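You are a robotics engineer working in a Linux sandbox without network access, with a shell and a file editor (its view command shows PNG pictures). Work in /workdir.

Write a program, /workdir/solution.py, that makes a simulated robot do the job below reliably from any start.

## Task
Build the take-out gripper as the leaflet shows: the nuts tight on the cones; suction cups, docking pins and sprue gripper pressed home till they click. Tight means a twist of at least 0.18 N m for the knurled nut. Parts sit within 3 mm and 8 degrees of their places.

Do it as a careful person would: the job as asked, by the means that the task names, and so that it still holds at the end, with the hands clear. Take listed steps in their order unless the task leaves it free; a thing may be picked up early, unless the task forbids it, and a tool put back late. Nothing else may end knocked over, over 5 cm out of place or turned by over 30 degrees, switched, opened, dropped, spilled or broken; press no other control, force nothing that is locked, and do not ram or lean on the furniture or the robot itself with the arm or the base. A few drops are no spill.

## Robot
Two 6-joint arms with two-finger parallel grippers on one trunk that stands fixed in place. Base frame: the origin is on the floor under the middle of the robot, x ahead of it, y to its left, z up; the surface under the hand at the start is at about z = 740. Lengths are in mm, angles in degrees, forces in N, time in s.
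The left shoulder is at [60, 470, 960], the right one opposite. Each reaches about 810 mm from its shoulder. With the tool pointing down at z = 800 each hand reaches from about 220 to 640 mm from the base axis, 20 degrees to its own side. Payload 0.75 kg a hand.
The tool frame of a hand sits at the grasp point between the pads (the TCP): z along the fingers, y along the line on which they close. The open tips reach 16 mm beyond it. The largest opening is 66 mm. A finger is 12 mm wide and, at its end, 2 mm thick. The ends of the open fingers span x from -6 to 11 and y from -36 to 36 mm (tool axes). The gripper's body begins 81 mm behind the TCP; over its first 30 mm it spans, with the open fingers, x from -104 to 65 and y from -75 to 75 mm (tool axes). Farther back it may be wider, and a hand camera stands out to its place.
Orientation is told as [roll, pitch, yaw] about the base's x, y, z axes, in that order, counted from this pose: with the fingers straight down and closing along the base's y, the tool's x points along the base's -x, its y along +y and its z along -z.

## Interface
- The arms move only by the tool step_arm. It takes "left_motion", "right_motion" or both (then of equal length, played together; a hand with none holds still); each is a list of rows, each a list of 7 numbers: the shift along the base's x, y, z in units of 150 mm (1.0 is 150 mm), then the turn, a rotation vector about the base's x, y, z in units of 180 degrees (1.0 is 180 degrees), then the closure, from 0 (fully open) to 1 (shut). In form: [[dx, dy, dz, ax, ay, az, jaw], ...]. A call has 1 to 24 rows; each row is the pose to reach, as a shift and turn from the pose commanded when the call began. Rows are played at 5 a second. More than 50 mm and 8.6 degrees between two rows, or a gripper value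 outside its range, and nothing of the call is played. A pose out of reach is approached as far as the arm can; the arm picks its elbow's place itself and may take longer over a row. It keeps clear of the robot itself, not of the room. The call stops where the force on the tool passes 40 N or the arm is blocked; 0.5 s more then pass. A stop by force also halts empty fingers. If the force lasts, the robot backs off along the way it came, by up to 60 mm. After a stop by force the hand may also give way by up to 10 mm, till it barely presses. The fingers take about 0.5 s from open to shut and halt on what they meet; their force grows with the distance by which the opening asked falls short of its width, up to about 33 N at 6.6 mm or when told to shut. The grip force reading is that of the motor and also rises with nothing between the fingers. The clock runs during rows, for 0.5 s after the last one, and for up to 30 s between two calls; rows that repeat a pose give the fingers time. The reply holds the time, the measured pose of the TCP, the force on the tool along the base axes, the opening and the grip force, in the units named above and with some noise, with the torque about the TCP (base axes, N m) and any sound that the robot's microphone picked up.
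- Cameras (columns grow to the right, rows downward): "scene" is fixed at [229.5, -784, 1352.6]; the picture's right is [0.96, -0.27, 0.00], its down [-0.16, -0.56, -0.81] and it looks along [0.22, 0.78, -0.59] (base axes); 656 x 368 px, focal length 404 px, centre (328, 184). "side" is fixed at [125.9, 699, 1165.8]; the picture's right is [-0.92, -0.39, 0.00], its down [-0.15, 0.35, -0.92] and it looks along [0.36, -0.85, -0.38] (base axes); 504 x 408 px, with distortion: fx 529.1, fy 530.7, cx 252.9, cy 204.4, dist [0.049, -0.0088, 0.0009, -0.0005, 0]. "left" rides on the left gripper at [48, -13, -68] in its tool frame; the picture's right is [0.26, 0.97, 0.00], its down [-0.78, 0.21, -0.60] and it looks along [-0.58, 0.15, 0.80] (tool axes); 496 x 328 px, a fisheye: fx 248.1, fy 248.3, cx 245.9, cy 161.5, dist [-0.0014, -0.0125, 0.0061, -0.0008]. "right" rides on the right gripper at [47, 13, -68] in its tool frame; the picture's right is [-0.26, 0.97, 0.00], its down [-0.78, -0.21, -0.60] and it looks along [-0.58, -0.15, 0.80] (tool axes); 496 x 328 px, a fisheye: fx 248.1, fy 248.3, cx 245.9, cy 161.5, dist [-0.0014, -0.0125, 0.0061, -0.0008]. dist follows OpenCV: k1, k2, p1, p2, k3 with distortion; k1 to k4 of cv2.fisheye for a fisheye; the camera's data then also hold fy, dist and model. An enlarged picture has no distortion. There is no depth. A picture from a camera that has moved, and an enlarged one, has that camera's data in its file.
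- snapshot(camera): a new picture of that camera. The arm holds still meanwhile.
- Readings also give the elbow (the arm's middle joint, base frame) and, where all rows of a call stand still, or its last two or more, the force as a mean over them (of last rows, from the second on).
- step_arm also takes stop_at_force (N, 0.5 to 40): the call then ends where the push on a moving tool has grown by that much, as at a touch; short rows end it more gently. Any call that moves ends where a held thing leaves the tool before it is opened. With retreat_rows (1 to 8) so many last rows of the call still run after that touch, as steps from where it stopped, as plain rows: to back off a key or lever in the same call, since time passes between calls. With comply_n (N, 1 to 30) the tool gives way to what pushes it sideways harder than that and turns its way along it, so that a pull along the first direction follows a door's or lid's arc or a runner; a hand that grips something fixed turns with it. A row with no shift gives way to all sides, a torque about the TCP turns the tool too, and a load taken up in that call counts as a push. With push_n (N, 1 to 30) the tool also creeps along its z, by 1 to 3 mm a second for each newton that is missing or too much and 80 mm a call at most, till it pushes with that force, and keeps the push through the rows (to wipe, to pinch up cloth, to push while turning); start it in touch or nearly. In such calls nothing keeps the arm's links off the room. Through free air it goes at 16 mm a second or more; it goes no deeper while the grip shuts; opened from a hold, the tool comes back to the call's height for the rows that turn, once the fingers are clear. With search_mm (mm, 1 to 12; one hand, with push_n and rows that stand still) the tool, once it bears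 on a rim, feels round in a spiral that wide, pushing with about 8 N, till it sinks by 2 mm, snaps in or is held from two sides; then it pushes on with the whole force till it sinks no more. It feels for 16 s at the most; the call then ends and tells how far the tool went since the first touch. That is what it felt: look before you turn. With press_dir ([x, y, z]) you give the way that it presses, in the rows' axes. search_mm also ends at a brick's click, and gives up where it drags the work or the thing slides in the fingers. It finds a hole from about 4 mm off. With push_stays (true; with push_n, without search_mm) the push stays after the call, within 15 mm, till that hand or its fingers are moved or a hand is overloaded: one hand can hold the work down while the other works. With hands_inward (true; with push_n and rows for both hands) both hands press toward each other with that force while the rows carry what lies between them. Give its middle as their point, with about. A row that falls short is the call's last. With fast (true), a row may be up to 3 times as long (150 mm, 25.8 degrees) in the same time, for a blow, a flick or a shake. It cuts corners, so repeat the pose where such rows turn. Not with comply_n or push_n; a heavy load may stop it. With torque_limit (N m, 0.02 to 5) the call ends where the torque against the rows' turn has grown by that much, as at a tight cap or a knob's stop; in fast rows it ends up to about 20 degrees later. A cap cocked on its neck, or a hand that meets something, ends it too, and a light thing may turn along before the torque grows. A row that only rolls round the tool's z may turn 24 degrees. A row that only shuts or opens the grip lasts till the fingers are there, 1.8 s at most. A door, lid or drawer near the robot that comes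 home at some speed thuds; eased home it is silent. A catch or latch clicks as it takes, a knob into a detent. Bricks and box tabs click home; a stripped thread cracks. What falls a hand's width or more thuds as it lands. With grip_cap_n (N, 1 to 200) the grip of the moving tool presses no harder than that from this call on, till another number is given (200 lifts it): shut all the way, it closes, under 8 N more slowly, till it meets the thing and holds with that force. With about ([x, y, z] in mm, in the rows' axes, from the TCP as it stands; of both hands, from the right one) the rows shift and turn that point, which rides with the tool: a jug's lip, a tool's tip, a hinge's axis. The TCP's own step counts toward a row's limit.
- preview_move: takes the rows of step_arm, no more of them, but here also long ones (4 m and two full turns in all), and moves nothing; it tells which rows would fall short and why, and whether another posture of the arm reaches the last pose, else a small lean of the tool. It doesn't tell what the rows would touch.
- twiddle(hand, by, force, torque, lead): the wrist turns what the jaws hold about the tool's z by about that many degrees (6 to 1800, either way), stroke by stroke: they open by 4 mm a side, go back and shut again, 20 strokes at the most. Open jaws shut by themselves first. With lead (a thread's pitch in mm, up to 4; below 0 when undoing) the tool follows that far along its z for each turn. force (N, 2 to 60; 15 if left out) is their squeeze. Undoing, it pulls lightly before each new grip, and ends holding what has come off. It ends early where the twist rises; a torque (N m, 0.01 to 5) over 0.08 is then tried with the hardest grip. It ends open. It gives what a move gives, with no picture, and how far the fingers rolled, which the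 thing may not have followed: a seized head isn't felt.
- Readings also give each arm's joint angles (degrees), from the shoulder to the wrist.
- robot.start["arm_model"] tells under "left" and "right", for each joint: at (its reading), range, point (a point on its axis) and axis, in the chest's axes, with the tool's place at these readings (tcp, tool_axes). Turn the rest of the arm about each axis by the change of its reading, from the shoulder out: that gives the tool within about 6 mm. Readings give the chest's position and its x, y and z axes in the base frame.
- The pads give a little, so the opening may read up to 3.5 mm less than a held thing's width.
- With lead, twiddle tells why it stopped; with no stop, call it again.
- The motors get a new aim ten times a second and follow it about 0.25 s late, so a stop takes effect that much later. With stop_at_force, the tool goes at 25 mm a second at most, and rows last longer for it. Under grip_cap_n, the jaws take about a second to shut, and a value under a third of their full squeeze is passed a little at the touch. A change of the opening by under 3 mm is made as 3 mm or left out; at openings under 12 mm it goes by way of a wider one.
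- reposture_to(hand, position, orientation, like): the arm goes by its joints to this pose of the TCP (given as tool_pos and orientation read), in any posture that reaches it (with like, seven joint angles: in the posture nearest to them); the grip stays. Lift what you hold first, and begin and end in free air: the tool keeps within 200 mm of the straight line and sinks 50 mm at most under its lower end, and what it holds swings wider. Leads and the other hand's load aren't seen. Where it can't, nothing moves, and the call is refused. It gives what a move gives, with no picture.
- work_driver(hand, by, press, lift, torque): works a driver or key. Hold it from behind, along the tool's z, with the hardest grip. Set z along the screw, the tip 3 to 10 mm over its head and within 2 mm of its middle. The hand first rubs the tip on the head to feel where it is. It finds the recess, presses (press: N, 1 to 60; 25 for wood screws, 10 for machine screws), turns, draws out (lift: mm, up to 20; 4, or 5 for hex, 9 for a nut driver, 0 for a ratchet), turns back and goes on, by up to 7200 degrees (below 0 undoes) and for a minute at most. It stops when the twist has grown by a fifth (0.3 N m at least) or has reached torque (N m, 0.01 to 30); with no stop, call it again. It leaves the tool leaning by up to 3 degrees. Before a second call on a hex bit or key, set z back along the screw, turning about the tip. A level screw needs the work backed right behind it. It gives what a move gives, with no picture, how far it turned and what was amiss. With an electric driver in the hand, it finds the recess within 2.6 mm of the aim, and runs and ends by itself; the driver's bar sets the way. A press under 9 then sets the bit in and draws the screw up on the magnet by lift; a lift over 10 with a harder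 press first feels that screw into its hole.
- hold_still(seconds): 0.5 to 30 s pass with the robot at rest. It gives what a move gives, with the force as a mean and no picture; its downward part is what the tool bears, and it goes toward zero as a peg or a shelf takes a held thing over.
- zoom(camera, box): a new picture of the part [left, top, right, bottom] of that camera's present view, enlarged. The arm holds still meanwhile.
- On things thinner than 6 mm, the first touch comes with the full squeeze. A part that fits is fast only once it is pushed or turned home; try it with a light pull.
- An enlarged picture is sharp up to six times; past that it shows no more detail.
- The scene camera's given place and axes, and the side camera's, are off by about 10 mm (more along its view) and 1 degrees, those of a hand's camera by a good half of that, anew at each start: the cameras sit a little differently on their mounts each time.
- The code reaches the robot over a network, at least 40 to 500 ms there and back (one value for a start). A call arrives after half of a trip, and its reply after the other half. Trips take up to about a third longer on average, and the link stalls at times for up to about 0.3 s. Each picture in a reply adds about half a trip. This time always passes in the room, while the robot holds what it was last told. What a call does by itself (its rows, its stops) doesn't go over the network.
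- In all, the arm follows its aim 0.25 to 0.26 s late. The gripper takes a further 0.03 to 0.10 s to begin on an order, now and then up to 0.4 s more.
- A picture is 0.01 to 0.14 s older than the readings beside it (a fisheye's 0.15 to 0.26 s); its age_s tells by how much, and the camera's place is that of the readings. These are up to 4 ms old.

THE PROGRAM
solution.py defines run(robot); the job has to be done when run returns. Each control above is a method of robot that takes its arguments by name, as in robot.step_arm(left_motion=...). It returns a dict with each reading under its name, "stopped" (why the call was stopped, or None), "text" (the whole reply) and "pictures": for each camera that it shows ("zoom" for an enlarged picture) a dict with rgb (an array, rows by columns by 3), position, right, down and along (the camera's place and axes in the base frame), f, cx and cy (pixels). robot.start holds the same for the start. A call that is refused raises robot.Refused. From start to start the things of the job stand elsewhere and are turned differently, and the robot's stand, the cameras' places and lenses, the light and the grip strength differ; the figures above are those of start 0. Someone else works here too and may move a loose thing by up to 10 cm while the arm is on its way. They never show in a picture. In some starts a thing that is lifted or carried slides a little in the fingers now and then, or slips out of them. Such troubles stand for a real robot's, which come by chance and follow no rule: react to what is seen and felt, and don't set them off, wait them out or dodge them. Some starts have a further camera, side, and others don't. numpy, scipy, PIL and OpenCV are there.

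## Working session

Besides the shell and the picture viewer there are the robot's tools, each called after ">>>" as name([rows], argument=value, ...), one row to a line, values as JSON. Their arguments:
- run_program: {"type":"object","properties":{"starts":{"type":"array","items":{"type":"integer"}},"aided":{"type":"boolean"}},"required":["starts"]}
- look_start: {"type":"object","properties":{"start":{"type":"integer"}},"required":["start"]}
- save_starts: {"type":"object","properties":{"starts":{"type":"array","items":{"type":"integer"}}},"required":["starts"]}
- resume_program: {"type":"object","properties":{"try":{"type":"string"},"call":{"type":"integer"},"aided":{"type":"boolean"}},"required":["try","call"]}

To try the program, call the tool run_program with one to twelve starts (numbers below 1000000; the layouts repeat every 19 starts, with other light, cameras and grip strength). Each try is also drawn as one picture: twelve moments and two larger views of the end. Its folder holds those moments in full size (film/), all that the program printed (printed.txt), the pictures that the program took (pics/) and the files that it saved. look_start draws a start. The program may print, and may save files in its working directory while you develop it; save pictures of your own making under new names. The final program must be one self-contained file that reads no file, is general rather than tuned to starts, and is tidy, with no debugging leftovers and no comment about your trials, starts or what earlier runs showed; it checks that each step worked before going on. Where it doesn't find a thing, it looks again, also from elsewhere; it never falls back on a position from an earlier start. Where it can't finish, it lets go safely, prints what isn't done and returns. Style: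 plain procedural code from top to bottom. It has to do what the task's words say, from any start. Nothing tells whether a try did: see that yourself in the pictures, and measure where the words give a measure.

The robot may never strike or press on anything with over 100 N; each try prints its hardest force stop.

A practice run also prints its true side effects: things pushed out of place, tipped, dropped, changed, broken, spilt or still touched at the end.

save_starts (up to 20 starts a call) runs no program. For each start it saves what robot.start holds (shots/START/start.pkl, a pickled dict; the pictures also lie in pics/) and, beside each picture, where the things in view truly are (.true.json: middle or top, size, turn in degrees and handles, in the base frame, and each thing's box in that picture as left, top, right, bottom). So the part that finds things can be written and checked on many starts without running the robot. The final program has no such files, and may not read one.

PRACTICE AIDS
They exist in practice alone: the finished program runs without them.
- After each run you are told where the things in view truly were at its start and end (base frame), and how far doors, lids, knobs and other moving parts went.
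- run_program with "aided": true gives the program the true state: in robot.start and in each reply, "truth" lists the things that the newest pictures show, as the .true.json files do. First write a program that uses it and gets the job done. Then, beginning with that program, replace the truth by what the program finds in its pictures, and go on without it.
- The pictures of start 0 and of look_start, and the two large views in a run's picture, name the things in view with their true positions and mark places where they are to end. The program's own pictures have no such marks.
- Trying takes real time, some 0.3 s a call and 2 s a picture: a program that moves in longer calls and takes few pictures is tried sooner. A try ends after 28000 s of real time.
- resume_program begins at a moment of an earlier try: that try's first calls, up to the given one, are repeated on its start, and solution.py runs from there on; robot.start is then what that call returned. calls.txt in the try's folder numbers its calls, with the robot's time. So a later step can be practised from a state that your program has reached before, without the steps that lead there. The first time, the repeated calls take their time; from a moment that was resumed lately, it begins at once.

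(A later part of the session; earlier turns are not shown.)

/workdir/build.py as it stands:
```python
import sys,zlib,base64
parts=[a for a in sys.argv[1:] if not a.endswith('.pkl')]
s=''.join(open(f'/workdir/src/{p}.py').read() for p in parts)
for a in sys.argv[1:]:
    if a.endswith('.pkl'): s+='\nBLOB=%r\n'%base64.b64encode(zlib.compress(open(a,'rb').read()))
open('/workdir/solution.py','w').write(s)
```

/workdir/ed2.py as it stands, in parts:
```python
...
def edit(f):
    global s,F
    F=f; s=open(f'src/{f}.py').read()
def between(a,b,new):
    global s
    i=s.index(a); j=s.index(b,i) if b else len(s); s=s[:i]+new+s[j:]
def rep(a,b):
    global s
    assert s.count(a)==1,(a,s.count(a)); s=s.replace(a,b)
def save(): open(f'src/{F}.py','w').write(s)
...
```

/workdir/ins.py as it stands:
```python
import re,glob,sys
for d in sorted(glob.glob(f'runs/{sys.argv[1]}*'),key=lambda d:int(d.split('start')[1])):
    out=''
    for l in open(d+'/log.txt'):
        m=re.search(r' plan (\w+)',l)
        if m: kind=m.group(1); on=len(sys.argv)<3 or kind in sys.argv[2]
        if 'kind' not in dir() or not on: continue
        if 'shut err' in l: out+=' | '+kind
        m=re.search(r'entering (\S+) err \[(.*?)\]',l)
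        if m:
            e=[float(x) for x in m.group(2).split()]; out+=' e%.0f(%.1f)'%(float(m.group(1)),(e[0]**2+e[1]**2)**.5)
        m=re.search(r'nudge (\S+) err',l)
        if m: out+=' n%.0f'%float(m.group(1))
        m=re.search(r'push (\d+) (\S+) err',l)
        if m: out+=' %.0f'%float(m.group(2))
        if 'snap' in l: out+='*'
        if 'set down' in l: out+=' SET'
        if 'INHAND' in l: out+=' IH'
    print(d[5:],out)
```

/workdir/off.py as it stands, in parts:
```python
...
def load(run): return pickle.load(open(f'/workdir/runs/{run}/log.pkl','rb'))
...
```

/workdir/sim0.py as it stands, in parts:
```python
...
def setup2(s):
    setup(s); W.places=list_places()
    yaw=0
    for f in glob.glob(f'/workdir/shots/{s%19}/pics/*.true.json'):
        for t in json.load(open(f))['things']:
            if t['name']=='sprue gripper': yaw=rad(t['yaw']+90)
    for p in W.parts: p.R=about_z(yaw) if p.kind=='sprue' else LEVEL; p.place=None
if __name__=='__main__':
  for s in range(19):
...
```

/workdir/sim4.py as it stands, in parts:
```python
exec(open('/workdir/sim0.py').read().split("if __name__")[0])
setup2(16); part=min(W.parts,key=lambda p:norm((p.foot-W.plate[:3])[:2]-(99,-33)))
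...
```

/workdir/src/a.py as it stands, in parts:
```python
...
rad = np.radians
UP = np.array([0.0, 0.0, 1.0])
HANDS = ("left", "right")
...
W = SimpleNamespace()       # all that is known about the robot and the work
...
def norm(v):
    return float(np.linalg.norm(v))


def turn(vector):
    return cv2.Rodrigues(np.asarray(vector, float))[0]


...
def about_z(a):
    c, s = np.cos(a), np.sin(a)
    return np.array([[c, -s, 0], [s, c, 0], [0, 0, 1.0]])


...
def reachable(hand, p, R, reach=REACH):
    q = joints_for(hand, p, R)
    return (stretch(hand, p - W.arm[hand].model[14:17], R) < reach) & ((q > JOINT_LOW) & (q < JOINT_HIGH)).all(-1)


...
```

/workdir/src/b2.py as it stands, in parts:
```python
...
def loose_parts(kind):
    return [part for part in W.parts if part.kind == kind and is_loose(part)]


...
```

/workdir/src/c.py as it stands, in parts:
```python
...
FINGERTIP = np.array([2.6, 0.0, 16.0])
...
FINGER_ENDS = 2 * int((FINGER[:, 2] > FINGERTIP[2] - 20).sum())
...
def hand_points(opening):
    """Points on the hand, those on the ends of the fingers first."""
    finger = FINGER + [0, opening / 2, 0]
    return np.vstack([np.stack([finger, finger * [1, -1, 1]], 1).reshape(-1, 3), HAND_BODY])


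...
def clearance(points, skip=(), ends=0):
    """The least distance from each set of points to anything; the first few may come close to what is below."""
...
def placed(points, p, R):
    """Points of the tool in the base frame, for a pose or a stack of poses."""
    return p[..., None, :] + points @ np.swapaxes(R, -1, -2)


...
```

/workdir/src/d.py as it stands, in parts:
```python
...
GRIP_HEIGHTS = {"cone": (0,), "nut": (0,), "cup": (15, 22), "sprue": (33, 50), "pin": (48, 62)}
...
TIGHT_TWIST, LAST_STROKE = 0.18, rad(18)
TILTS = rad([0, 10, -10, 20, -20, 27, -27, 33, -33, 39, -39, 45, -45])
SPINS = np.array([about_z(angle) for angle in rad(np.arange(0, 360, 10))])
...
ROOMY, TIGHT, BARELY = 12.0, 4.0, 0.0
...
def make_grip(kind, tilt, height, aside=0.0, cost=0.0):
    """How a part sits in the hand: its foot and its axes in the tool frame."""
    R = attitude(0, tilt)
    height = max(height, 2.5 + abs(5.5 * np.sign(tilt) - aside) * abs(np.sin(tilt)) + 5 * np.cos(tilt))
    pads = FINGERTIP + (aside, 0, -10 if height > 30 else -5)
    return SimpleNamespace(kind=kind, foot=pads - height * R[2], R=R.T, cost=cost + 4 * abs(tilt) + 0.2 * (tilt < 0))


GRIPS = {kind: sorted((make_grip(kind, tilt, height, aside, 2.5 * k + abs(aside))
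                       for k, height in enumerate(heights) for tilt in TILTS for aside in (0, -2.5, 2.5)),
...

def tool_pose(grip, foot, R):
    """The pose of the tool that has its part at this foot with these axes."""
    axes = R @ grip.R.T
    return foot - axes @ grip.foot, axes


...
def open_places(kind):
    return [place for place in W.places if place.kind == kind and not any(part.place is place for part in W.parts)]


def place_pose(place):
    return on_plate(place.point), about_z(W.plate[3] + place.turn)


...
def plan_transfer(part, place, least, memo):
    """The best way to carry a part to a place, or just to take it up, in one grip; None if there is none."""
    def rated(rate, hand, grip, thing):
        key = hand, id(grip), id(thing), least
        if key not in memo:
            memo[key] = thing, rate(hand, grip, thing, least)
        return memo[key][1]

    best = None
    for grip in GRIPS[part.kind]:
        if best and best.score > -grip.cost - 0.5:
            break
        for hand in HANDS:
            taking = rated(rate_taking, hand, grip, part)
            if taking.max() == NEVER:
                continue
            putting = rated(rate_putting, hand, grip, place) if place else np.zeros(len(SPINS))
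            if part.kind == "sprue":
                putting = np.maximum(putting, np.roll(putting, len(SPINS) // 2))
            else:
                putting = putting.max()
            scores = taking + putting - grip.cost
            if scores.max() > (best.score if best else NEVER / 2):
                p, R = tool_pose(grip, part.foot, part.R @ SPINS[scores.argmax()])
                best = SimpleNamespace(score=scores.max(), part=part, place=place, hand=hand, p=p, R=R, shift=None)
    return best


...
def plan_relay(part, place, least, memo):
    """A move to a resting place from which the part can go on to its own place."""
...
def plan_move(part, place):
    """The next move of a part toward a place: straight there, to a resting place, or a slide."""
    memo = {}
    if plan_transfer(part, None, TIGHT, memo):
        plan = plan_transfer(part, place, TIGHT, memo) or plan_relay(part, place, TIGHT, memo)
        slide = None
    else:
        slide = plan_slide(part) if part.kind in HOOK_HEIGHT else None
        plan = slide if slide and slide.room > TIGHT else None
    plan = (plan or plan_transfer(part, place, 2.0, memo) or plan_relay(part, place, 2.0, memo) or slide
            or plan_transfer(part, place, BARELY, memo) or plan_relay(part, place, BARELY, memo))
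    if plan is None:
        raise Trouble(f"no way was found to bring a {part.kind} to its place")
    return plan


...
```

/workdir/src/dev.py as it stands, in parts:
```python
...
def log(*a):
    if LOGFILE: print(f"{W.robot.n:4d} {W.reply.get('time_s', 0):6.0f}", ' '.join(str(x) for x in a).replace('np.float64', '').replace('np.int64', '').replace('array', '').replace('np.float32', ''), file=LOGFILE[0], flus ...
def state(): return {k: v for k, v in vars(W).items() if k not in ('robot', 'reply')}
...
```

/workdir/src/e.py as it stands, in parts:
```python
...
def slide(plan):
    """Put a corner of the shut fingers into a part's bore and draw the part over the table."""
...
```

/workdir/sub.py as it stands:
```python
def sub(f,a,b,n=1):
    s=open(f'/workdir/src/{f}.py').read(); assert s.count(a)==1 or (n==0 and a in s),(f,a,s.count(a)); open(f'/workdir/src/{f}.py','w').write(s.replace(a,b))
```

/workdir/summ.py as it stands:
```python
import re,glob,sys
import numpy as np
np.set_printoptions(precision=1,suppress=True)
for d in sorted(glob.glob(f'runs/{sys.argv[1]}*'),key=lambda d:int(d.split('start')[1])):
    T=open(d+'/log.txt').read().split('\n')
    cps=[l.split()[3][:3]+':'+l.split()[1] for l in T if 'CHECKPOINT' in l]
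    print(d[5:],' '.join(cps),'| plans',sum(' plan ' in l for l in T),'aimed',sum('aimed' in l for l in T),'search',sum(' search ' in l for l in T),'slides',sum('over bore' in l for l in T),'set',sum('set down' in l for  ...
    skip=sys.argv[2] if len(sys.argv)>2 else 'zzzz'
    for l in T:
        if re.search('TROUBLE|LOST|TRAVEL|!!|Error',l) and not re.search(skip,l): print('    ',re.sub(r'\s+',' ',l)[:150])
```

```bash
cd /workdir && ls runs/013_start16/film | head -20; ls shots/16/pics; python3 - <<'EOF'
import json,glob
for f in glob.glob('/workdir/shots/16/pics/*scene*.true.json'):
    for t in json.load(open(f))['things']:
        if 'cup' in t['name'] or 'leaf' in t['name'] or 'plate' in t['name']: print({k:v for k,v in t.items() if k!='box'})
EOF
```

```text
00_0s.png
01_48s.png
02_103s.png
03_164s.png
04_255s.png
05_398s.png
06_606s.png
07_747s.png
08_927s.png
09_1139s.png
10_1409s.png
11_1647s.png
000_left.json
000_left.png
000_left.true.json
000_right.json
000_right.png
000_right.true.json
000_scene.json
000_scene.png
000_scene.true.json
000_side.json
000_side.png
000_side.true.json
{'name': 'suction cup', 'centre': [604.0, 7.0, 753.0], 'size': [29.0, 28.0, 26.0], 'yaw': 49.0, 'tilt': 0, 'foot_top_z': [740.0, 766.0]}
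{'name': 'suction cup', 'centre': [517.0, -178.0, 753.0], 'size': [29.0, 28.0, 26.0], 'yaw': 1.0, 'tilt': 0, 'foot_top_z': [740.0, 766.0]}
{'name': 'suction cup', 'centre': [397.0, -261.0, 753.0], 'size': [29.0, 28.0, 26.0], 'yaw': 11.0, 'tilt': 0, 'foot_top_z': [740.0, 766.0]}
{'name': 'suction cup', 'centre': [325.0, -222.0, 753.0], 'size': [29.0, 28.0, 26.0], 'yaw': -168.0, 'tilt': 0, 'foot_top_z': [740.0, 766.0]}
```

```bash
cd /workdir && cat > ed3.py <<'EOF'
from ed2 import *
edit('d')
between('GRIPS = {','def tool_pose','''def rolled(grip, angle):
    """A grip as it is taken with the fingers closing along a sloping line; the part then rights itself in them."""
    slope, pads = turn(angle * np.cross([0, 1, 0], grip.R[:, 2])), FINGERTIP - 5 * UP
    return SimpleNamespace(kind=grip.kind, foot=pads + slope @ (grip.foot - pads), R=slope @ grip.R,
                           cost=grip.cost + 25 * abs(angle), held=grip)


def list_grips(kind):
    grips = [make_grip(kind, tilt, height, aside, 2.5 * k + abs(aside))
             for k, height in enumerate(GRIP_HEIGHTS[kind]) for tilt in TILTS for aside in (0, -2.5, 2.5)]
    angles = rad([0, 10, -10] if kind == "cup" else [0])
    return sorted((rolled(grip, angle) for grip in grips for angle in angles), key=lambda grip: grip.cost)


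GRIPS = {kind: list_grips(kind) for kind in GRIP_HEIGHTS}


''')
rep('rated(rate_putting, hand, grip, place) if','rated(rate_putting, hand, grip.held, place) if')
between('''    plan = (plan or plan_transfer(part, place, 2.0''','''    if plan is None:''','''    plan = plan or plan_transfer(part, place, 2.0, memo) or plan_relay(part, place, 2.0, memo)
    if part.kind != "cup":
        plan = plan or slide
    plan = plan or plan_transfer(part, place, BARELY, memo) or plan_relay(part, place, BARELY, memo) or slide
''')
rep('plan = slide if slide and slide.room > TIGHT else None','plan = slide if slide and slide.room > TIGHT and part.kind != "cup" else None')
save()
EOF
python3 ed3.py && python3 build.py a b b2 c d e dev f && time python3 sim2.py 2>&1 | cut -c1-200
```

```text
0 [455. -60.] (r r20 t-0) (r r19 t-10) (r r11 t-0) (r r13 t-20) 3s
1 [405. 140.] (l r20 t-10) (r r12 t-20) (l r10 t-27) (l r8 t-10) 9s
2 [405. 140.] (l r11 t-0) (l r20 t-20) (r r20 t-20) (l r7 t-0) 7s
3 [505. -60.] (r r14 t-0) (r r20 t-10) (r r12 t-33) (r r5 t-20 [113. -81.]) 7s
4 [455. -60.] (r r20 t-0) (r r20 t-0) (r r20 t-0) (r r14 t-20) 1s
5 [455. -10.] (r r20 t-0) (r r20 t-10) (r r14 t-20) (r r0 t-38 [110. -28.]) 40s
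6 [ 355. -110.] (r r20 t-0) (r r20 t-0) (l r9 t-20) (r r5 t-0 [ -82. -118.]) 5s
7 [555.  90.] (r r20 t-33) relay(r r20 t-10) (l r20 t-0) relay(r r18 t-20) (l r20 t-20) relay(r r20 t-20) (l r15 t-33) 31s
8 [ 455. -110.] (r r14 t-0) (r r15 t-0) (r r20 t-0) (r r10 t-10) 1s
9 [505. -60.] (r r14 t-0) (r r20 t-10) (r r20 t-10) (r r9 t-33) 2s
10 [355. -10.] (r r20 t-0) (r r12 t-0) (r r18 t-0) (r r12 t-20) 1s
11 [505. -10.] (r r20 t-10) (r r13 t-27) (r r12 t-20) (r r20 t-39) 2s
12 [405. -60.] (r r20 t-0) (r r12 t-0) (r r20 t-0) (r r9 t-10) 1s
13 [ 455. -110.] (r r20 t-0) (r r20 t-0) (r r15 t-0) (r r9 t-10) 1s
14 [455.  40.] (r r20 t-10) (r r20 t-20) (r r20 t-27) (r r20 t-39) 2s
15 [555. -10.] (r r20 t-33) (r r8 t10) (r r15 t45) (r r6 t-32 [  70. -133.]) 13s
16 [505.  40.] (r r20 t-20) (r r19 t-33) (r r20 t-39) [slide [ 99. -33.] r room -1.3 by [  -0. -100.]] (r r9 t45) 35s
17 [405. -10.] (r r20 t-0) (r r11 t-10) (r r15 t-20) (r r10 t10) 2s
18 [505.  40.] (r r20 t-20) (r r14 t-33) (r r20 t-39) (r r15 t45) 4s
real	1m31.949s
user	2m39.693s
sys	0m5.209s
```

```bash
cd /workdir && cat > sim5.py <<'EOF'
exec(open('/workdir/sim0.py').read().split("if __name__")[0])
SP=np.array([about_z(a) for a in rad(np.arange(0,360,5))])
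def best(part,opening,heights,rolls,rise,reach):
    out=[]
    for hand in HANDS:
      for h in heights:
        for tilt in rad(np.arange(-60,61,3)):
          for roll in rolls:
            g=rolled(make_grip(part.kind,tilt,h),rad(roll))
            p,axes=tool_pose(g,part.foot,SP)
            able=reachable(hand,p+rise*UP,axes,reach)&reachable(hand,p,axes,reach)
            if able.any():
                r=clearance(placed(hand_points(opening),p[able],axes[able]),[part],FINGER_ENDS); out.append((round(r.max(),1),hand[0],h,round(np.degrees(tilt)),roll))
    return sorted(out)[::-1][:3]
for s,rel in ((5,(110,-28)),(3,(113,-81)),(16,(99,-33))):
    setup2(s); part=min(W.parts,key=lambda p:norm((p.foot-W.plate[:3])[:2]-rel))
    for stage in (0,1):
        for a in ((38,(22,),(-10,10),40,599),(38,(22,),(-10,10),15,599),(35,(22,),(-10,10),15,599),(35,(24,),(-20,20),10,599)):
            print(s,stage,a,str(best(part,*a)).replace('np.float64','').replace("'",""))
        for kind in ('cone','nut','sprue'):
            for a,b in zip(loose_parts(kind),open_places(kind)): a.place=b; a.foot,a.R=place_pose(b)
EOF
python3 sim5.py
```

```text
5 0 (38, (22,), (-10, 10), 40, 599) [((12.8), r, 22, -15, 10), ((9.0), r, 22, -18, 10), ((7.3), r, 22, -21, 10)]
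5 0 (38, (22,), (-10, 10), 15, 599) [((12.8), r, 22, -15, 10), ((9.0), r, 22, -18, 10), ((7.3), r, 22, -21, 10)]
5 0 (35, (22,), (-10, 10), 15, 599) [((13.0), r, 22, -15, 10), ((9.3), r, 22, -18, 10), ((7.7), r, 22, -21, 10)]
5 0 (35, (24,), (-20, 20), 10, 599) [((17.7), r, 24, -12, 20), ((16.1), r, 24, -15, 20), ((15.6), r, 24, -9, 20)]
5 1 (38, (22,), (-10, 10), 40, 599) [((12.8), r, 22, -15, 10), ((9.0), r, 22, -18, 10), ((7.1), r, 22, -21, 10)]
5 1 (38, (22,), (-10, 10), 15, 599) [((12.8), r, 22, -15, 10), ((9.0), r, 22, -18, 10), ((7.1), r, 22, -21, 10)]
5 1 (35, (22,), (-10, 10), 15, 599) [((13.0), r, 22, -15, 10), ((9.3), r, 22, -18, 10), ((6.4), r, 22, -21, 10)]
5 1 (35, (24,), (-20, 20), 10, 599) [((16.0), r, 24, -12, 20), ((15.6), r, 24, -9, 20), ((12.1), r, 24, -15, 20)]
3 0 (38, (22,), (-10, 10), 40, 599) [((18.6), r, 22, 12, -10), ((18.6), r, 22, -12, 10), ((15.9), r, 22, 15, -10)]
3 0 (38, (22,), (-10, 10), 15, 599) [((18.6), r, 22, 12, -10), ((18.6), r, 22, -12, 10), ((16.2), r, 22, -9, 10)]
3 0 (35, (22,), (-10, 10), 15, 599) [((18.6), r, 22, 12, -10), ((18.6), r, 22, -12, 10), ((15.9), r, 22, 15, -10)]
3 0 (35, (24,), (-20, 20), 10, 599) [((23.3), r, 24, 9, -20), ((23.0), r, 24, -6, 20), ((20.8), r, 24, 12, -20)]
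3 1 (38, (22,), (-10, 10), 40, 599) [((16.3), r, 22, -12, 10), ((16.1), r, 22, 12, -10), ((13.5), r, 22, 15, -10)]
3 1 (38, (22,), (-10, 10), 15, 599) [((16.3), r, 22, -12, 10), ((16.2), r, 22, -9, 10), ((16.1), r, 22, 12, -10)]
3 1 (35, (22,), (-10, 10), 15, 599) [((16.5), r, 22, -12, 10), ((16.1), r, 22, 12, -10), ((15.8), r, 22, -9, 10)]
3 1 (35, (24,), (-20, 20), 10, 599) [((23.3), r, 24, 9, -20), ((23.0), r, 24, -6, 20), ((20.8), r, 24, 12, -20)]
16 0 (38, (22,), (-10, 10), 40, 599) [((-5.8), l, 22, -33, -10), ((-6.2), l, 22, 36, 10), ((-7.9), r, 22, 39, -10)]
16 0 (38, (22,), (-10, 10), 15, 599) [((-5.8), l, 22, -33, -10), ((-6.2), l, 22, 36, 10), ((-7.9), r, 22, 39, -10)]
16 0 (35, (22,), (-10, 10), 15, 599) [((-5.1), l, 22, -33, -10), ((-6.5), l, 22, 36, 10), ((-8.2), r, 22, 39, -10)]
16 0 (35, (24,), (-20, 20), 10, 599) [((-2.9), l, 24, 33, 20), ((-3.0), l, 24, -30, -20), ((-4.2), l, 24, 36, 20)]
16 1 (38, (22,), (-10, 10), 40, 599) [((-8.1), l, 22, 36, 10), ((-8.7), l, 22, -36, -10), ((-10.3), r, 22, 42, -10)]
16 1 (38, (22,), (-10, 10), 15, 599) [((-8.1), l, 22, 36, 10), ((-8.7), l, 22, -36, -10), ((-10.3), r, 22, 42, -10)]
16 1 (35, (22,), (-10, 10), 15, 599) [((-8.9), l, 22, 36, 10), ((-8.9), l, 22, -36, -10), ((-9.9), r, 22, 42, -10)]
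16 1 (35, (24,), (-20, 20), 10, 599) [((-8.3), r, 24, 39, -20), ((-8.4), l, 24, -30, -20), ((-9.0), l, 24, 30, 20)]
```

```bash
cd /workdir && cat > ed4.py <<'EOF'
from ed2 import *
edit('d')
rep('rad([0, 10, -10] if kind == "cup" else [0])','rad([0, 9, -9, 16, -16] if kind == "cup" else [0])')
rep('TILTS = rad([0, 10, -10, 20, -20, 27','TILTS = rad([0, 8, -8, 15, -15, 21, -21, 27')
save()
EOF
python3 ed4.py && python3 build.py a b b2 c d e dev f && time python3 sim2.py 2 3 5 6 15 16 2>&1 | cut -c1-200
```

```text
2 [405. 140.] (l r11 t-0) (l r20 t-21) (r r20 t-21) (l r7 t-0) 14s
3 [505. -60.] (r r20 t-0) (r r13 t-15) (r r12 t-33) (r r8 t-15) 8s
5 [455. -10.] (r r20 t-0) (r r20 t-15) (r r15 t-33) (r r4 t14 [110. -28.]) 13s
6 [ 355. -110.] (r r20 t-0) (r r20 t-0) (l r9 t-21) (r r5 t-0 [ -82. -118.]) 6s
15 [555. -10.] (r r9 t-15) (r r20 t-33) (r r15 t45) (r r6 t-33 [  70. -133.]) 20s
16 [505.  40.] (r r20 t-15) (r r19 t-33) (r r20 t-39) [slide [ 99. -33.] r room -1.3 by [ 21. -77.]] (r r5 t45 [ 120. -110.]) 67s
real	1m28.426s
user	2m4.751s
sys	0m3.179s
```

```bash
cd /workdir && sed -i 's/^ONLY = .*/ONLY = ()/' src/dev.py && python3 build.py a b b2 c d e dev f && python3 -c "import solution"
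```

```text
(no output)
```

>>> run_program(starts=[59,62,64,69,72,60,63,58], aided=true)

```text
start 59: the program ran to its end; ended at 1903 s after 1163 calls; force stops 0; side effects: none; picture: runs/017_start59/film.png
truly, at the start (base frame, mm): stand-off cone middle [494.0, 331.0, 751.0], turned 143.0 degrees; stand-off cone middle [287.0, 474.0, 751.0], turned 78.0 degrees; stand-off cone middle [552.0, 493.0, 751.0], turned -163.0 degrees; stand-off cone middle [518.0, 192.0, 751.0], turned 74.0 degrees; knurled nut middle [291.0, 416.0, 747.0], turned -50.0 degrees; suction cup middle [500.0, 47.0, 753.0], turned 91.0 degrees; knurled nut middle [283.0, 332.0, 747.0], turned 17.0 degrees; suction cup middle [308.0, 221.0, 753.0], turned -153.0 degrees; knurled nut middle [405.0, 306.0, 747.0], turned -48.0 degrees; suction cup middle [523.0, -188.0, 753.0], turned 103.0 degrees; knurled nut middle [520.0, 124.0, 747.0], turned -157.0 degrees; suction cup middle [408.0, -69.0, 753.0], turned -65.0 degrees; docking pin middle [270.0, 60.0, 786.0], turned -90.0 degrees; docking pin middle [270.0, 0.0, 786.0], turned -90.0 degrees; sprue gripper middle [343.0, -143.0, 780.0], turned 123.0 degrees
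truly, at the end (base frame, mm): stand-off cone middle [447.0, 184.0, 801.0], turned 123.0 degrees; stand-off cone middle [363.0, 184.0, 801.0], turned 36.0 degrees; stand-off cone middle [447.0, 97.0, 801.0], turned 159.0 degrees; stand-off cone middle [363.0, 97.0, 801.0], turned -166.0 degrees; knurled nut middle [447.0, 183.0, 819.0], turned -92.0 degrees; suction cup middle [447.0, 96.0, 849.0], turned 141.0 degrees; knurled nut middle [363.0, 183.0, 819.0], turned -32.0 degrees; suction cup middle [447.0, 183.0, 849.0], turned 166.0 degrees; knurled nut middle [363.0, 96.0, 819.0], turned -38.0 degrees; suction cup middle [363.0, 96.0, 849.0], turned 135.0 degrees; knurled nut middle [447.0, 96.0, 819.0], turned 153.0 degrees; suction cup middle [363.0, 183.0, 849.0], turned -45.0 degrees; docking pin middle [406.0, 240.0, 820.0], turned -10.0 degrees; docking pin middle [404.0, 40.0, 819.0], turned -70.0 degrees; sprue gripper middle [405.0, 140.0, 818.0], turned -90.0 degrees

start 62: the program ran to its end; ended at 2134 s after 1472 calls; force stops 0; side effects: none; picture: runs/017_start62/film.png
truly, at the start (base frame, mm): stand-off cone middle [474.0, 215.0, 751.0], turned 16.0 degrees; stand-off cone middle [424.0, 317.0, 751.0], turned -24.0 degrees; stand-off cone middle [353.0, 241.0, 751.0], turned 56.0 degrees; stand-off cone middle [331.0, 22.0, 751.0], turned 104.0 degrees; knurled nut middle [295.0, 93.0, 747.0], turned 128.0 degrees; suction cup middle [469.0, -330.0, 753.0], turned -94.0 degrees; knurled nut middle [383.0, 144.0, 747.0], turned 13.0 degrees; suction cup middle [519.0, -321.0, 753.0], turned -108.0 degrees; knurled nut middle [547.0, 173.0, 747.0], turned 74.0 degrees; suction cup middle [495.0, -162.0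, 753.0], turned 79.0 degrees; knurled nut middle [594.0, 88.0, 747.0], turned -180.0 degrees; suction cup middle [565.0, -38.0, 753.0], turned 126.0 degrees; docking pin middle [320.0, -90.0, 786.0], turned -90.0 degrees; docking pin middle [320.0, -150.0, 786.0], turned -90.0 degrees; sprue gripper middle [352.0, -251.0, 780.0], turned -70.0 degrees
truly, at the end (base frame, mm): stand-off cone middle [497.0, 34.0, 801.0], turned -5.0 degrees; stand-off cone middle [413.0, -53.0, 801.0], turned 10.0 degrees; stand-off cone middle [413.0, 33.0, 801.0], turned 147.0 degrees; stand-off cone middle [497.0, -53.0, 801.0], turned 94.0 degrees; knurled nut middle [497.0, -54.0, 819.0], turned 36.0 degrees; suction cup middle [333.0, -25.0, 752.0], turned -6.0 degrees; knurled nut middle [413.0, 33.0, 819.0], turned -157.0 degrees; suction cup middle [519.0, -321.0, 753.0], turned -108.0 degrees; knurled nut middle [497.0, 33.0, 819.0], turned 39.0 degrees; suction cup middle [495.0, -162.0, 753.0], turned 79.0 degrees; knurled nut middle [413.0, -54.0, 819.0], turned 125.0 degrees; suction cup middle [565.0, -38.0, 753.0], turned 126.0 degrees; docking pin middle [320.0, -90.0, 786.0], turned -90.0 degrees; docking pin middle [320.0, -150.0, 786.0], turned -90.0 degrees; sprue gripper middle [455.0, -10.0, 818.0], turned 90.0 degrees
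Not finished: a cup would not click home

start 64: the program crashed; ended at 344 s after 173 calls; force stops 11, the hardest at 58 N; side effects: none; picture: runs/017_start64/film.png
truly, at the start (base frame, mm): stand-off cone middle [577.0, 243.0, 751.0], turned 127.0 degrees; stand-off cone middle [709.0, 384.0, 751.0], turned 117.0 degrees; stand-off cone middle [494.0, 273.0, 751.0], turned -32.0 degrees; stand-off cone middle [643.0, 139.0, 751.0], turned -12.0 degrees; knurled nut middle [457.0, 333.0, 747.0], turned 162.0 degrees; suction cup middle [625.0, -125.0, 753.0], turned 62.0 degrees; knurled nut middle [519.0, 365.0, 747.0], turned -180.0 degrees; suction cup middle [530.0, -81.0, 753.0], turned -85.0 degrees; knurled nut middle [551.0, 477.0, 747.0], turned -177.0 degrees; suction cup middle [571.0, -256.0, 753.0], turned 21.0 degrees; knurled nut middle [368.0, 10.0, 747.0], turned -72.0 degrees; suction cup middle [473.0, -178.0, 753.0], turned 98.0 degrees; docking pin middle [420.0, 10.0, 786.0], turned -90.0 degrees; docking pin middle [420.0, -50.0, 786.0], turned -90.0 degrees; sprue gripper middle [594.0, -58.0, 780.0], turned -167.0 degrees
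truly, at the end (base frame, mm): stand-off cone middle [597.0, 133.0, 801.0], turned 158.0 degrees; stand-off cone middle [597.0, 46.0, 801.0], turned 77.0 degrees; stand-off cone middle [513.0, 134.0, 801.0], turned 88.0 degrees; stand-off cone middle [643.0, 139.0, 751.0], turned -12.0 degrees; knurled nut middle [457.0, 333.0, 747.0], turned 162.0 degrees; suction cup middle [625.0, -125.0, 753.0], turned 62.0 degrees; knurled nut middle [519.0, 365.0, 747.0], turned -180.0 degrees; suction cup middle [530.0, -81.0, 753.0], turned -85.0 degrees; knurled nut middle [551.0, 477.0, 747.0], turned -177.0 degrees; suction cup middle [571.0, -256.0, 753.0], turned 21.0 degrees; knurled nut middle [368.0, 10.0, 747.0], turned -72.0 degrees; suction cup middle [473.0, -178.0, 753.0], turned 98.0 degrees; docking pin middle [420.0, 10.0, 786.0], turned -90.0 degrees; docking pin middle [420.0, -50.0, 786.0], turned -90.0 degrees; sprue gripper middle [594.0, -58.0, 780.0], turned -167.0 degrees; leaflet middle [825.0, 64.0, 873.0], turned -78.0 degrees
Not finished: the left hand was stopped: stopped in row 6 (left hand): the force on the tool passed its limit at 49 N (the readings are from after the stop); the commanded pose is now the measured one
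Traceback (most recent call last):
  File "solution.py", line 1942, in run
    park(hand)
    ~~~~^^^^^^
  File "solution.py", line 1043, in park
    travel(hand, p, attitude(bearing(hand, p), rad(10)), rest=0)
    ~~~~~~^^^^^^^^^^^^^^^^^^^^^^^^^^^^^^^^^^^^^^^^^^^^^^^^^^^^^^
  File "solution.py", line 1037, in travel
    drive(hand, best[1], rest=rest)
    ~~~~~^^^^^^^^^^^^^^^^^^^^^^^^^^
  File "solution.py", line 251, in drive
    play_commands(hand, commands, rest, **options)
    ~~~~~~~~~~~~~^^^^^^^^^^^^^^^^^^^^^^^^^^^^^^^^^
  File "solution.py", line 236, in play_commands
    raise Trouble(f"the {hand} hand was stopped: {reply['stopped'] or 'out of reach'}")
<run_path>.Trouble: the left hand was stopped: stopped in row 3 (left hand): the force on the tool passed its limit at 47 N (the readings are from after the stop); the commanded pose is now the measured one

start 69: the program ran to its end; ended at 2010 s after 1048 calls; force stops 0; side effects: none; picture: runs/017_start69/film.png
truly, at the start (base frame, mm): stand-off cone middle [243.0, 16.0, 751.0], turned 115.0 degrees; stand-off cone middle [434.0, 181.0, 751.0], turned -31.0 degrees; stand-off cone middle [609.0, 166.0, 751.0], turned -116.0 degrees; stand-off cone middle [329.0, 168.0, 751.0], turned 10.0 degrees; knurled nut middle [526.0, 178.0, 747.0], turned 152.0 degrees; suction cup middle [523.0, -101.0, 753.0], turned -35.0 degrees; knurled nut middle [441.0, 123.0, 747.0], turned 44.0 degrees; suction cup middle [335.0, -232.0, 753.0], turned 32.0 degrees; knurled nut middle [228.0, -206.0, 747.0], turned -75.0 degrees; suction cup middle [367.0, -398.0, 753.0], turned -22.0 degrees; knurled nut middle [305.0, -7.0, 747.0], turned 64.0 degrees; suction cup middle [436.0,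 -253.0, 753.0], turned -154.0 degrees; docking pin middle [270.0, -140.0, 786.0], turned -90.0 degrees; docking pin middle [270.0, -200.0, 786.0], turned -90.0 degrees; sprue gripper middle [372.0, -309.0, 780.0], turned -130.0 degrees; leaflet middle [663.0, -158.0, 873.0], turned -91.0 degrees
truly, at the end (base frame, mm): stand-off cone middle [447.0, -103.0, 801.0], turned 154.0 degrees; stand-off cone middle [447.0, -17.0, 801.0], turned -48.0 degrees; stand-off cone middle [363.0, -104.0, 801.0], turned -144.0 degrees; stand-off cone middle [363.0, -16.0, 801.0], turned 116.0 degrees; knurled nut middle [363.0, -17.0, 819.0], turned -171.0 degrees; suction cup middle [447.0, -17.0, 849.0], turned -108.0 degrees; knurled nut middle [447.0, -16.0, 819.0], turned 18.0 degrees; suction cup middle [447.0, -103.0, 849.0], turned 34.0 degrees; knurled nut middle [447.0, -104.0, 819.0], turned 91.0 degrees; suction cup middle [363.0, -103.0, 849.0], turned 21.0 degrees; knurled nut middle [363.0, -103.0, 819.0], turned 100.0 degrees; suction cup middle [363.0, -17.0, 849.0], turned -124.0 degrees; docking pin middle [405.0, 39.0, 819.0], turned -119.0 degrees; docking pin middle [406.0, -159.0, 819.0], turned -101.0 degrees; sprue gripper middle [405.0, -60.0, 818.0], turned -89.0 degrees

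start 72: the program ran to its end; ended at 2289 s after 1253 calls; force stops 0; side effects: none; picture: runs/017_start72/film.png
truly, at the start (base frame, mm): stand-off cone middle [609.0, 139.0, 751.0], turned 13.0 degrees; stand-off cone middle [515.0, 142.0, 751.0], turned 31.0 degrees; stand-off cone middle [512.0, 225.0, 751.0], turned -42.0 degrees; stand-off cone middle [418.0, 175.0, 751.0], turned 64.0 degrees; knurled nut middle [431.0, 105.0, 747.0], turned 133.0 degrees; suction cup middle [459.0, -362.0, 753.0], turned 69.0 degrees; knurled nut middle [403.0, 45.0, 747.0], turned 83.0 degrees; suction cup middle [625.0, -143.0, 753.0], turned -172.0 degrees; knurled nut middle [571.0, 241.0, 747.0], turned 102.0 degrees; suction cup middle [493.0, -228.0, 753.0], turned 90.0 degrees; knurled nut middle [399.0, -32.0, 747.0], turned -65.0 degrees; suction cup middle [472.0, -148.0, 753.0], turned -151.0 degrees; docking pin middle [420.0, -90.0, 786.0], turned -90.0 degrees; docking pin middle [420.0, -150.0, 786.0], turned -90.0 degrees; sprue gripper middle [579.0, -167.0, 780.0], turned -99.0 degrees
truly, at the end (base frame, mm): stand-off cone middle [513.0, -53.0, 801.0], turned 42.0 degrees; stand-off cone middle [513.0, 33.0, 801.0], turned 64.0 degrees; stand-off cone middle [597.0, -53.0, 801.0], turned -62.0 degrees; stand-off cone middle [597.0, 33.0, 801.0], turned -88.0 degrees; knurled nut middle [597.0, -54.0, 819.0], turned 74.0 degrees; suction cup middle [459.0, -362.0, 753.0], turned 69.0 degrees; knurled nut middle [513.0, -54.0, 819.0], turned 52.0 degrees; suction cup middle [625.0, -142.0, 753.0], turned -172.0 degrees; knurled nut middle [513.0, 34.0, 819.0], turned 55.0 degrees; suction cup middle [493.0, -228.0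, 753.0], turned 90.0 degrees; knurled nut middle [597.0, 34.0, 819.0], turned -14.0 degrees; suction cup middle [472.0, -148.0, 753.0], turned -151.0 degrees; docking pin middle [420.0, -90.0, 786.0], turned -90.0 degrees; docking pin middle [420.0, -150.0, 786.0], turned -90.0 degrees; sprue gripper middle [620.0, -172.0, 751.0], turned -120.0 degrees
Not finished: a sprue was not where it had been seen

start 60: the program ran to its end; ended at 3579 s after 1824 calls; force stops 0; side effects: tg cup on the floor; picture: runs/017_start60/film.png
truly, at the start (base frame, mm): stand-off cone middle [412.0, 290.0, 751.0], turned 104.0 degrees; stand-off cone middle [392.0, -89.0, 751.0], turned 42.0 degrees; stand-off cone middle [659.0, 273.0, 751.0], turned 78.0 degrees; stand-off cone middle [614.0, 63.0, 751.0], turned -69.0 degrees; knurled nut middle [401.0, 201.0, 747.0], turned -132.0 degrees; suction cup middle [461.0, -209.0, 753.0], turned 97.0 degrees; knurled nut middle [416.0, 44.0, 747.0], turned 92.0 degrees; suction cup middle [484.0, -371.0, 753.0], turned 27.0 degrees; knurled nut middle [347.0, -8.0, 747.0], turned -147.0 degrees; suction cup middle [320.0, -113.0, 753.0], turned 120.0 degrees; knurled nut middle [564.0, 158.0, 747.0], turned 67.0 degrees; suction cup middle [618.0, -141.0, 753.0], turned 150.0 degrees; docking pin middle [370.0, -140.0, 786.0], turned -90.0 degrees; docking pin middle [370.0, -200.0, 786.0], turned -90.0 degrees; sprue gripper middle [641.0, -278.0, 780.0], turned 104.0 degrees
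truly, at the end (base frame, mm): stand-off cone middle [547.0, -16.0, 801.0], turned -96.0 degrees; stand-off cone middle [547.0, -103.0, 801.0], turned 166.0 degrees; stand-off cone middle [463.0, -17.0, 801.0], turned 52.0 degrees; stand-off cone middle [463.0, -103.0, 801.0], turned -75.0 degrees; knurled nut middle [547.0, -17.0, 819.0], turned -39.0 degrees; suction cup middle [941.0, -1766.0, 12.0], turned -28.0 degrees; knurled nut middle [547.0, -104.0, 819.0], turned 105.0 degrees; suction cup middle [463.0, -104.0, 849.0], turned 85.0 degrees; knurled nut middle [463.0, -104.0, 819.0], turned 179.0 degrees; suction cup middle [547.0, -103.0, 849.0], turned 142.0 degrees; knurled nut middle [463.0, -17.0, 819.0], turned 31.0 degrees; suction cup middle [463.0, -16.0, 849.0], turned -156.0 degrees; docking pin middle [370.0, -140.0, 786.0], turned -90.0 degrees; docking pin middle [370.0, -200.0, 786.0], turned -90.0 degrees; sprue gripper middle [505.0, -60.0, 818.0], turned 89.0 degrees
Not finished: no loose cup was found

start 63: the program ran to its end; ended at 1806 s after 1044 calls; force stops 0; side effects: none; picture: runs/017_start63/film.png
truly, at the start (base frame, mm): stand-off cone middle [360.0, 166.0, 751.0], turned 100.0 degrees; stand-off cone middle [457.0, -206.0, 751.0], turned 0.0 degrees; stand-off cone middle [206.0, 59.0, 751.0], turned 174.0 degrees; stand-off cone middle [457.0, -67.0, 751.0], turned 150.0 degrees; knurled nut middle [294.0, 247.0, 747.0], turned -146.0 degrees; suction cup middle [454.0, -425.0, 753.0], turned -175.0 degrees; knurled nut middle [471.0, 167.0, 747.0], turned -77.0 degrees; suction cup middle [312.0, -384.0, 753.0], turned 54.0 degrees; knurled nut middle [222.0, -35.0, 747.0], turned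 8.0 degrees; suction cup middle [304.0, 26.0, 753.0], turned -1.0 degrees; knurled nut middle [222.0, 183.0, 747.0], turned -5.0 degrees; suction cup middle [273.0, -228.0, 753.0], turned 1.0 degrees; docking pin middle [220.0, -190.0, 786.0], turned -90.0 degrees; docking pin middle [220.0, -250.0, 786.0], turned -90.0 degrees; sprue gripper middle [371.0, -272.0, 780.0], turned -79.0 degrees; leaflet middle [641.0, -153.0, 873.0], turned -95.0 degrees
truly, at the end (base frame, mm): stand-off cone middle [313.0, -67.0, 801.0], turned 73.0 degrees; stand-off cone middle [397.0, -153.0, 801.0], turned 40.0 degrees; stand-off cone middle [397.0, -66.0, 801.0], turned -77.0 degrees; stand-off cone middle [313.0, -153.0, 801.0], turned 19.0 degrees; knurled nut middle [397.0, -67.0, 819.0], turned -123.0 degrees; suction cup middle [397.0, -154.0, 849.0], turned -137.0 degrees; knurled nut middle [313.0, -67.0, 819.0], turned -93.0 degrees; suction cup middle [397.0, -67.0, 849.0], turned 81.0 degrees; knurled nut middle [397.0, -154.0, 819.0], turned -166.0 degrees; suction cup middle [313.0, -67.0, 849.0], turned 19.0 degrees; knurled nut middle [313.0, -154.0, 819.0], turned 65.0 degrees; suction cup middle [313.0, -154.0, 849.0], turned 22.0 degrees; docking pin middle [356.0, -9.0, 819.0], turned 129.0 degrees; docking pin middle [355.0, -210.0, 819.0], turned 129.0 degrees; sprue gripper middle [355.0, -110.0, 818.0], turned -90.0 degrees

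start 58: the program ran to its end; ended at 2126 s after 1224 calls; force stops 0; side effects: none; picture: runs/017_start58/film.png
truly, at the start (base frame, mm): stand-off cone middle [251.0, 343.0, 751.0], turned 173.0 degrees; stand-off cone middle [388.0, 299.0, 751.0], turned 169.0 degrees; stand-off cone middle [315.0, 227.0, 751.0], turned 123.0 degrees; stand-off cone middle [456.0, 275.0, 751.0], turned 7.0 degrees; knurled nut middle [382.0, 448.0, 747.0], turned -163.0 degrees; suction cup middle [367.0, -71.0, 753.0], turned -23.0 degrees; knurled nut middle [505.0, 141.0, 747.0], turned -120.0 degrees; suction cup middle [510.0, -14.0, 753.0], turned 2.0 degrees; knurled nut middle [306.0, 343.0, 747.0], turned 57.0 degrees; suction cup middle [442.0, -4.0, 753.0], turned 154.0 degrees; knurled nut middle [464.0, 379.0, 747.0], turned -118.0 degrees; suction cup middle [219.0, -33.0, 753.0], turned 49.0 degrees; docking pin middle [270.0, 60.0, 786.0], turned -90.0 degrees; docking pin middle [270.0, 0.0, 786.0], turned -90.0 degrees; sprue gripper middle [339.0, -165.0, 780.0], turned 59.0 degrees; leaflet middle [690.0, 75.0, 873.0], turned -95.0 degrees
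truly, at the end (base frame, mm): stand-off cone middle [363.0, 183.0, 801.0], turned 163.0 degrees; stand-off cone middle [447.0, 183.0, 801.0], turned 47.0 degrees; stand-off cone middle [447.0, 96.0, 801.0], turned 84.0 degrees; stand-off cone middle [363.0, 96.0, 801.0], turned 58.0 degrees; knurled nut middle [363.0, 96.0, 819.0], turned 131.0 degrees; suction cup middle [367.0, -71.0, 753.0], turned -23.0 degrees; knurled nut middle [447.0, 183.0, 819.0], turned -6.0 degrees; suction cup middle [510.0, -14.0, 753.0], turned 2.0 degrees; knurled nut middle [447.0, 96.0, 819.0], turned 31.0 degrees; suction cup middle [442.0, -4.0, 753.0], turned 154.0 degrees; knurled nut middle [363.0, 183.0, 819.0], turned 177.0 degrees; suction cup middle [219.0, -33.0, 753.0], turned 49.0 degrees; docking pin middle [270.0, 60.0, 786.0], turned -90.0 degrees; docking pin middle [270.0, 0.0, 786.0], turned -90.0 degrees; sprue gripper middle [405.0, 61.0, 801.0], turned -159.0 degrees
Not finished: no loose sprue was found
```

```bash
cd /workdir; python3 summ.py 017 'snap|torque grew' | cut -c1-130 | awk '/^017/{n=0} {n++; if(n<=5)print}'; python3 ins.py 017 'sprue cup pin' | cut -c1-420
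```

```text
017_start58 sur:72 con:261 nut:993 | plans 13 aimed 17 search 126 slides 0 set 0 noplate 0
      108 169 TRAVEL spare -1.6493766970483836 [22.2 14.9]
      824 1227 TROUBLE the sprue would not go into its place
      861 1294 TROUBLE the fingers did not shut on the sprue
      876 1330 TROUBLE the fingers did not shut on the sprue
017_start59 sur:83 con:300 nut:1225 spr:1384 cup:1785 pin:1899 | plans 16 aimed 24 search 0 slides 0 set 0 noplate 0
      76 141 TROUBLE a cone was not where it had been seen
017_start60 sur:76 con:307 nut:1484 spr:1538 | plans 15 aimed 14 search 253 slides 0 set 1 noplate 0
      60 105 TROUBLE the cone can't be brought to its place as it is held
      161 253 TROUBLE a cone was not where it had been seen
      952 1625 !! ['heard: thud, thud'] stopped in row 6 (right hand): the held thing left the tool; the commanded pose is now the
      952 1628 TROUBLE the right hand was stopped: stopped in row 6 (right hand): the held thing left the tool; the commanded pose
017_start62 sur:74 con:265 nut:1233 spr:1316 | plans 12 aimed 40 search 1 slides 0 set 0 noplate 0
      780 1322 TROUBLE a cup was not where it had been seen
      783 1330 TROUBLE a cup was not where it had been seen
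      947 1533 TROUBLE the cup would not go into its place
     1102 1708 TROUBLE the cup would not go into its place
017_start63 sur:87 con:312 nut:1206 spr:1267 cup:1678 pin:1802 | plans 16 aimed 22 search 0 slides 0 set 0 noplate 0
      142 255 TRAVEL spare -3.821110381416709 [21.8 11.9]
      155 277 TRAVEL spare -6.677244795955506 [ 5.3 27.2]
      178 318 TROUBLE a nut was not where it had been seen
017_start64 sur:90 | plans 5 aimed 3 search 0 slides 0 set 0 noplate 0
      156 294 TROUBLE a cone was not where it had been seen
      163 317 !! [] stopped in row 3 (left hand): the force on the tool passed its limit at 54 N (the readings are from after the 
      163 324 TROUBLE the left hand was stopped: stopped in row 3 (left hand): the force on the tool passed its limit at 54 N (the
      164 324 !! [] stopped in row 6 (left hand): the force on the tool passed its limit at 52 N (the readings are from after the 
017_start69 sur:91 con:337 nut:1482 spr:1555 cup:1888 pin:2005 | plans 19 aimed 18 search 0 slides 2 set 0 noplate 0
      46 104 TROUBLE a cone was not where it had been seen
      564 1190 TROUBLE a nut was not where it had been seen
017_start72 sur:74 con:307 nut:1812 | plans 19 aimed 8 search 24 slides 0 set 1 noplate 0
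     1052 1825 TROUBLE a sprue was not where it had been seen
     1061 1849 TROUBLE a sprue was not where it had been seen
     1083 1898 TROUBLE the fingers did not shut on the sprue
     1099 1927 TROUBLE the fingers did not shut on the sprue
017_start58  | sprue e0(1.9) n0 e-1(2.2) n-1 e-2(2.4) n-2 e-2(1.9) n-2 e-2(3.2) n-2 e-2(2.9) n-2 e-1(1.7) n-1 IH e-3(3.9) n-4 IH e-4(3.2) | sprue | sprue | sprue
017_start59  | sprue e1(1.1) n1 e1(1.3) n1 e1(1.1) n1 e1(1.2) n1 e-11(0.5)* | cup e53(0.3) n52* | cup e52(0.5)* | cup e47(1.2)* | cup IH IH e56(1.6) n56 e57(1.9) n57 e57(2.3) n57 e57(1.0) n57 e58(1.4) n58 e47(0.7)* | pin e-3(1.8) n-7* | pin e-9(0.8)*
017_start60  | sprue e-11(0.9)* | cup e56(1.4) n57 e56(0.7) n47* | cup | cup e54(0.8) n53 SET | cup e47(0.9)* | cup e47(1.3)*
017_start62  | sprue e1(2.6) n1 e-12(1.1)* | cup e55(1.9) n53 e54(2.0) n53 e54(2.0) n53 e57(0.9) n57 e53(3.8) n53 e53(3.0) n53 e53(5.1) n53 e54(2.3) n53 e53(3.3) n53 e54(2.8) n53 e54(2.4) n53 e58(0.9) n58 e55(4.2) n54 e54(3.5) n53 e56(3.2) n56 e54(2.0) n54 e56(2.9) n56 e56(2.3) n54 e55(1.8) n54 e56(2.9) n56 e55(2.9) n54 e55(2.1) n54 e56(4.0) n55 e54(2.0) n54 e55(2.7) n54 e56(1.9) n54 e56(1.9) n53 e56(2.9) n55 e56(2.5
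017_start63  | sprue e-12(0.7)* | cup e47(0.3)* | cup e56(1.9) n56 e55(1.2) n55 e55(0.9) n55 e55(0.8) n55 e56(0.5) n56 e56(0.3) n56 e56(3.0) n56 e46(1.2)* | cup e53(1.1) n52* | cup e47(0.3)* | pin e-9(0.5)* | pin IH e-8(3.1)*
017_start64 
017_start69  | sprue e-11(0.5)* | cup e55(0.6) n55 e56(1.0) n55 e53(0.6) n52* | cup e54(0.4) n53 e48(0.3)* | cup e47(0.6)* | cup e46(0.7)* | pin* e-13(1.9) | pin IH e-4(1.9)*
017_start72  | sprue | sprue | sprue | sprue | sprue
```

```bash
cd /workdir && grep -n "plan sprue" runs/017_start58/log.txt | head -1 | cut -c1-150; n=$(grep "plan sprue" runs/017_start58/log.txt | head -1 | awk '{print $1}'); awk -v n=$n '$1>=n && $1<=n+62' runs/017_start58/log.txt | grep -v "creep\|shot" | sed 's/  */ /g; s/(\[ /([/g' | cut -c1-160
```

```text
365: 638    993 plan sprue [ 340.  -169.5  740. ] [  0.   0. -12.] right score -4.1 shift None z [-0.4 -0.5 -0.8] [  0.   0. -12.]
 638 993 CHECKPOINT nut
 638 993 plan sprue [ 340. -169.5 740. ] [ 0. 0. -12.] right score -4.1 shift None z [-0.4 -0.5 -0.8] [ 0. 0. -12.]
 641 1000 inspect sprue [ 339.6 -170.3 740. ] (([0. , -0. , -0.1]), (0.75), 1.4, (1.0), (0.58), (0.0)) ('TRUE', [339.0, -165.0, 780.0], 59.0, 0)
 641 1000 jaws -31.0 False
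 644 1008 inspect sprue [ 339.6 -170.3 740. ] (([-0.9, 0.8, -0.1]), (0.69), 1.4, (1.0), (0.53), (0.0)) ('TRUE', [339.0, -165.0, 780.0], 59.0, 0)
 644 1008 jaws -32.5 True
 652 1023 down err [1.1 0.3 0.5] F [-2.7 -2.4 1.8] Tz -0.04 gap 33.9
 653 1024 shut err [1.1 0.3 0.4] F [-2.4 -2.6 2.8] Tz -0.05 gap 20.6
 656 1027 inhand sprue [-17.5 0. 32.7] (([-0.5, -0.9, 0. ]), ([-0. , 0.4, -0. ]), (0.93), (93))
 656 1027 jaws 1.5000000000000002 True ('TRUE', [338.0, -166.0, 824.0], 59.0, 1)
 659 1036 plate 137 149 [ 0.4 -0.2 -0.3] [0.1 0.1 0.1]
 659 1036 inhand sprue [-18. -0.9 32.7] (([1.2, -0.1, 3.9]), ([0.3, -0.6, 0.2]), (0.73), (71))
 659 1036 jaws 3.0000000000000004 True ('TRUE', [404.0, 139.0, 848.0], -87.0, 7)
 662 1040 aim 1.7 [-0.1 0.3 -4.9]
 663 1042 aim 0.5 [-0.5 -0.2 -3. ]
 664 1043 aim 1.6 [-1.3 -1.9 -3.9]
 665 1044 aim 0.7 [ 0.2 0.3 -1. ]
 666 1046 aim 1.4 [-1.1 -1.1 -1.4]
 667 1048 aim 1.7 [ 0. -1.6 -0.6]
 669 1050 aimed [ 0.4 0.6 -0.1] [-0. 0. 0.]
 673 1054 entering 0.2 err [ 0.5 1.8 -0. ] [-2.4, -2.2, 6.4]
 674 1055 nudge 0.2 err [ 0.6 2.2 -0. ] [0.2, -1.8, 9.1]
 679 1059 plate 137 155 [ 0.2 -0.1 -0.4] [0. 0. 0.]
 679 1059 inhand sprue [-16.8 -1. 36.7] (([3.2, -1.8, 3.4]), ([1.3, 4.4, 0.9]), (0.86), (89))
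 679 1059 jaws -2.5 True ('TRUE', [403.0, 135.0, 850.0], -90.0, 7)
 682 1063 aim 1.1 [-0.1 -0.3 -5.2]
 683 1064 aim 1.2 [-1.8 -1.4 -5.9]
 684 1066 aim 1.5 [-1. -2.5 -6. ]
 685 1067 aim 1.2 [ 0.1 -0.1 -4.4]
 686 1069 aim 2.0 [-1.5 0.6 -4.8]
 687 1070 aim 0.5 [-1. -1.2 -5.4]
 688 1071 aimed [-0.6 2.1 2.7] [ 0. -0. 0.]
 693 1076 entering -1.0 err [ 1.8 1.3 -1.3] [-0.6, -1.2, 7.3]
 694 1078 nudge -1.1 err [ 1.8 1.6 -1.3] [0.2, 0.8, 9.6]
 699 1082 plate 138 154 [ 0.1 -0.2 -0.3] [0.1 0. 0. ]
 699 1082 inhand sprue [-13.5 -2.8 40.1] (([0.8, -0.6, 0.5]), ([0.6, 0.7, 0.4]), (0.9), (95))
 699 1082 jaws -1.0 True ('TRUE', [404.0, 135.0, 853.0], -87.0, 12)
```

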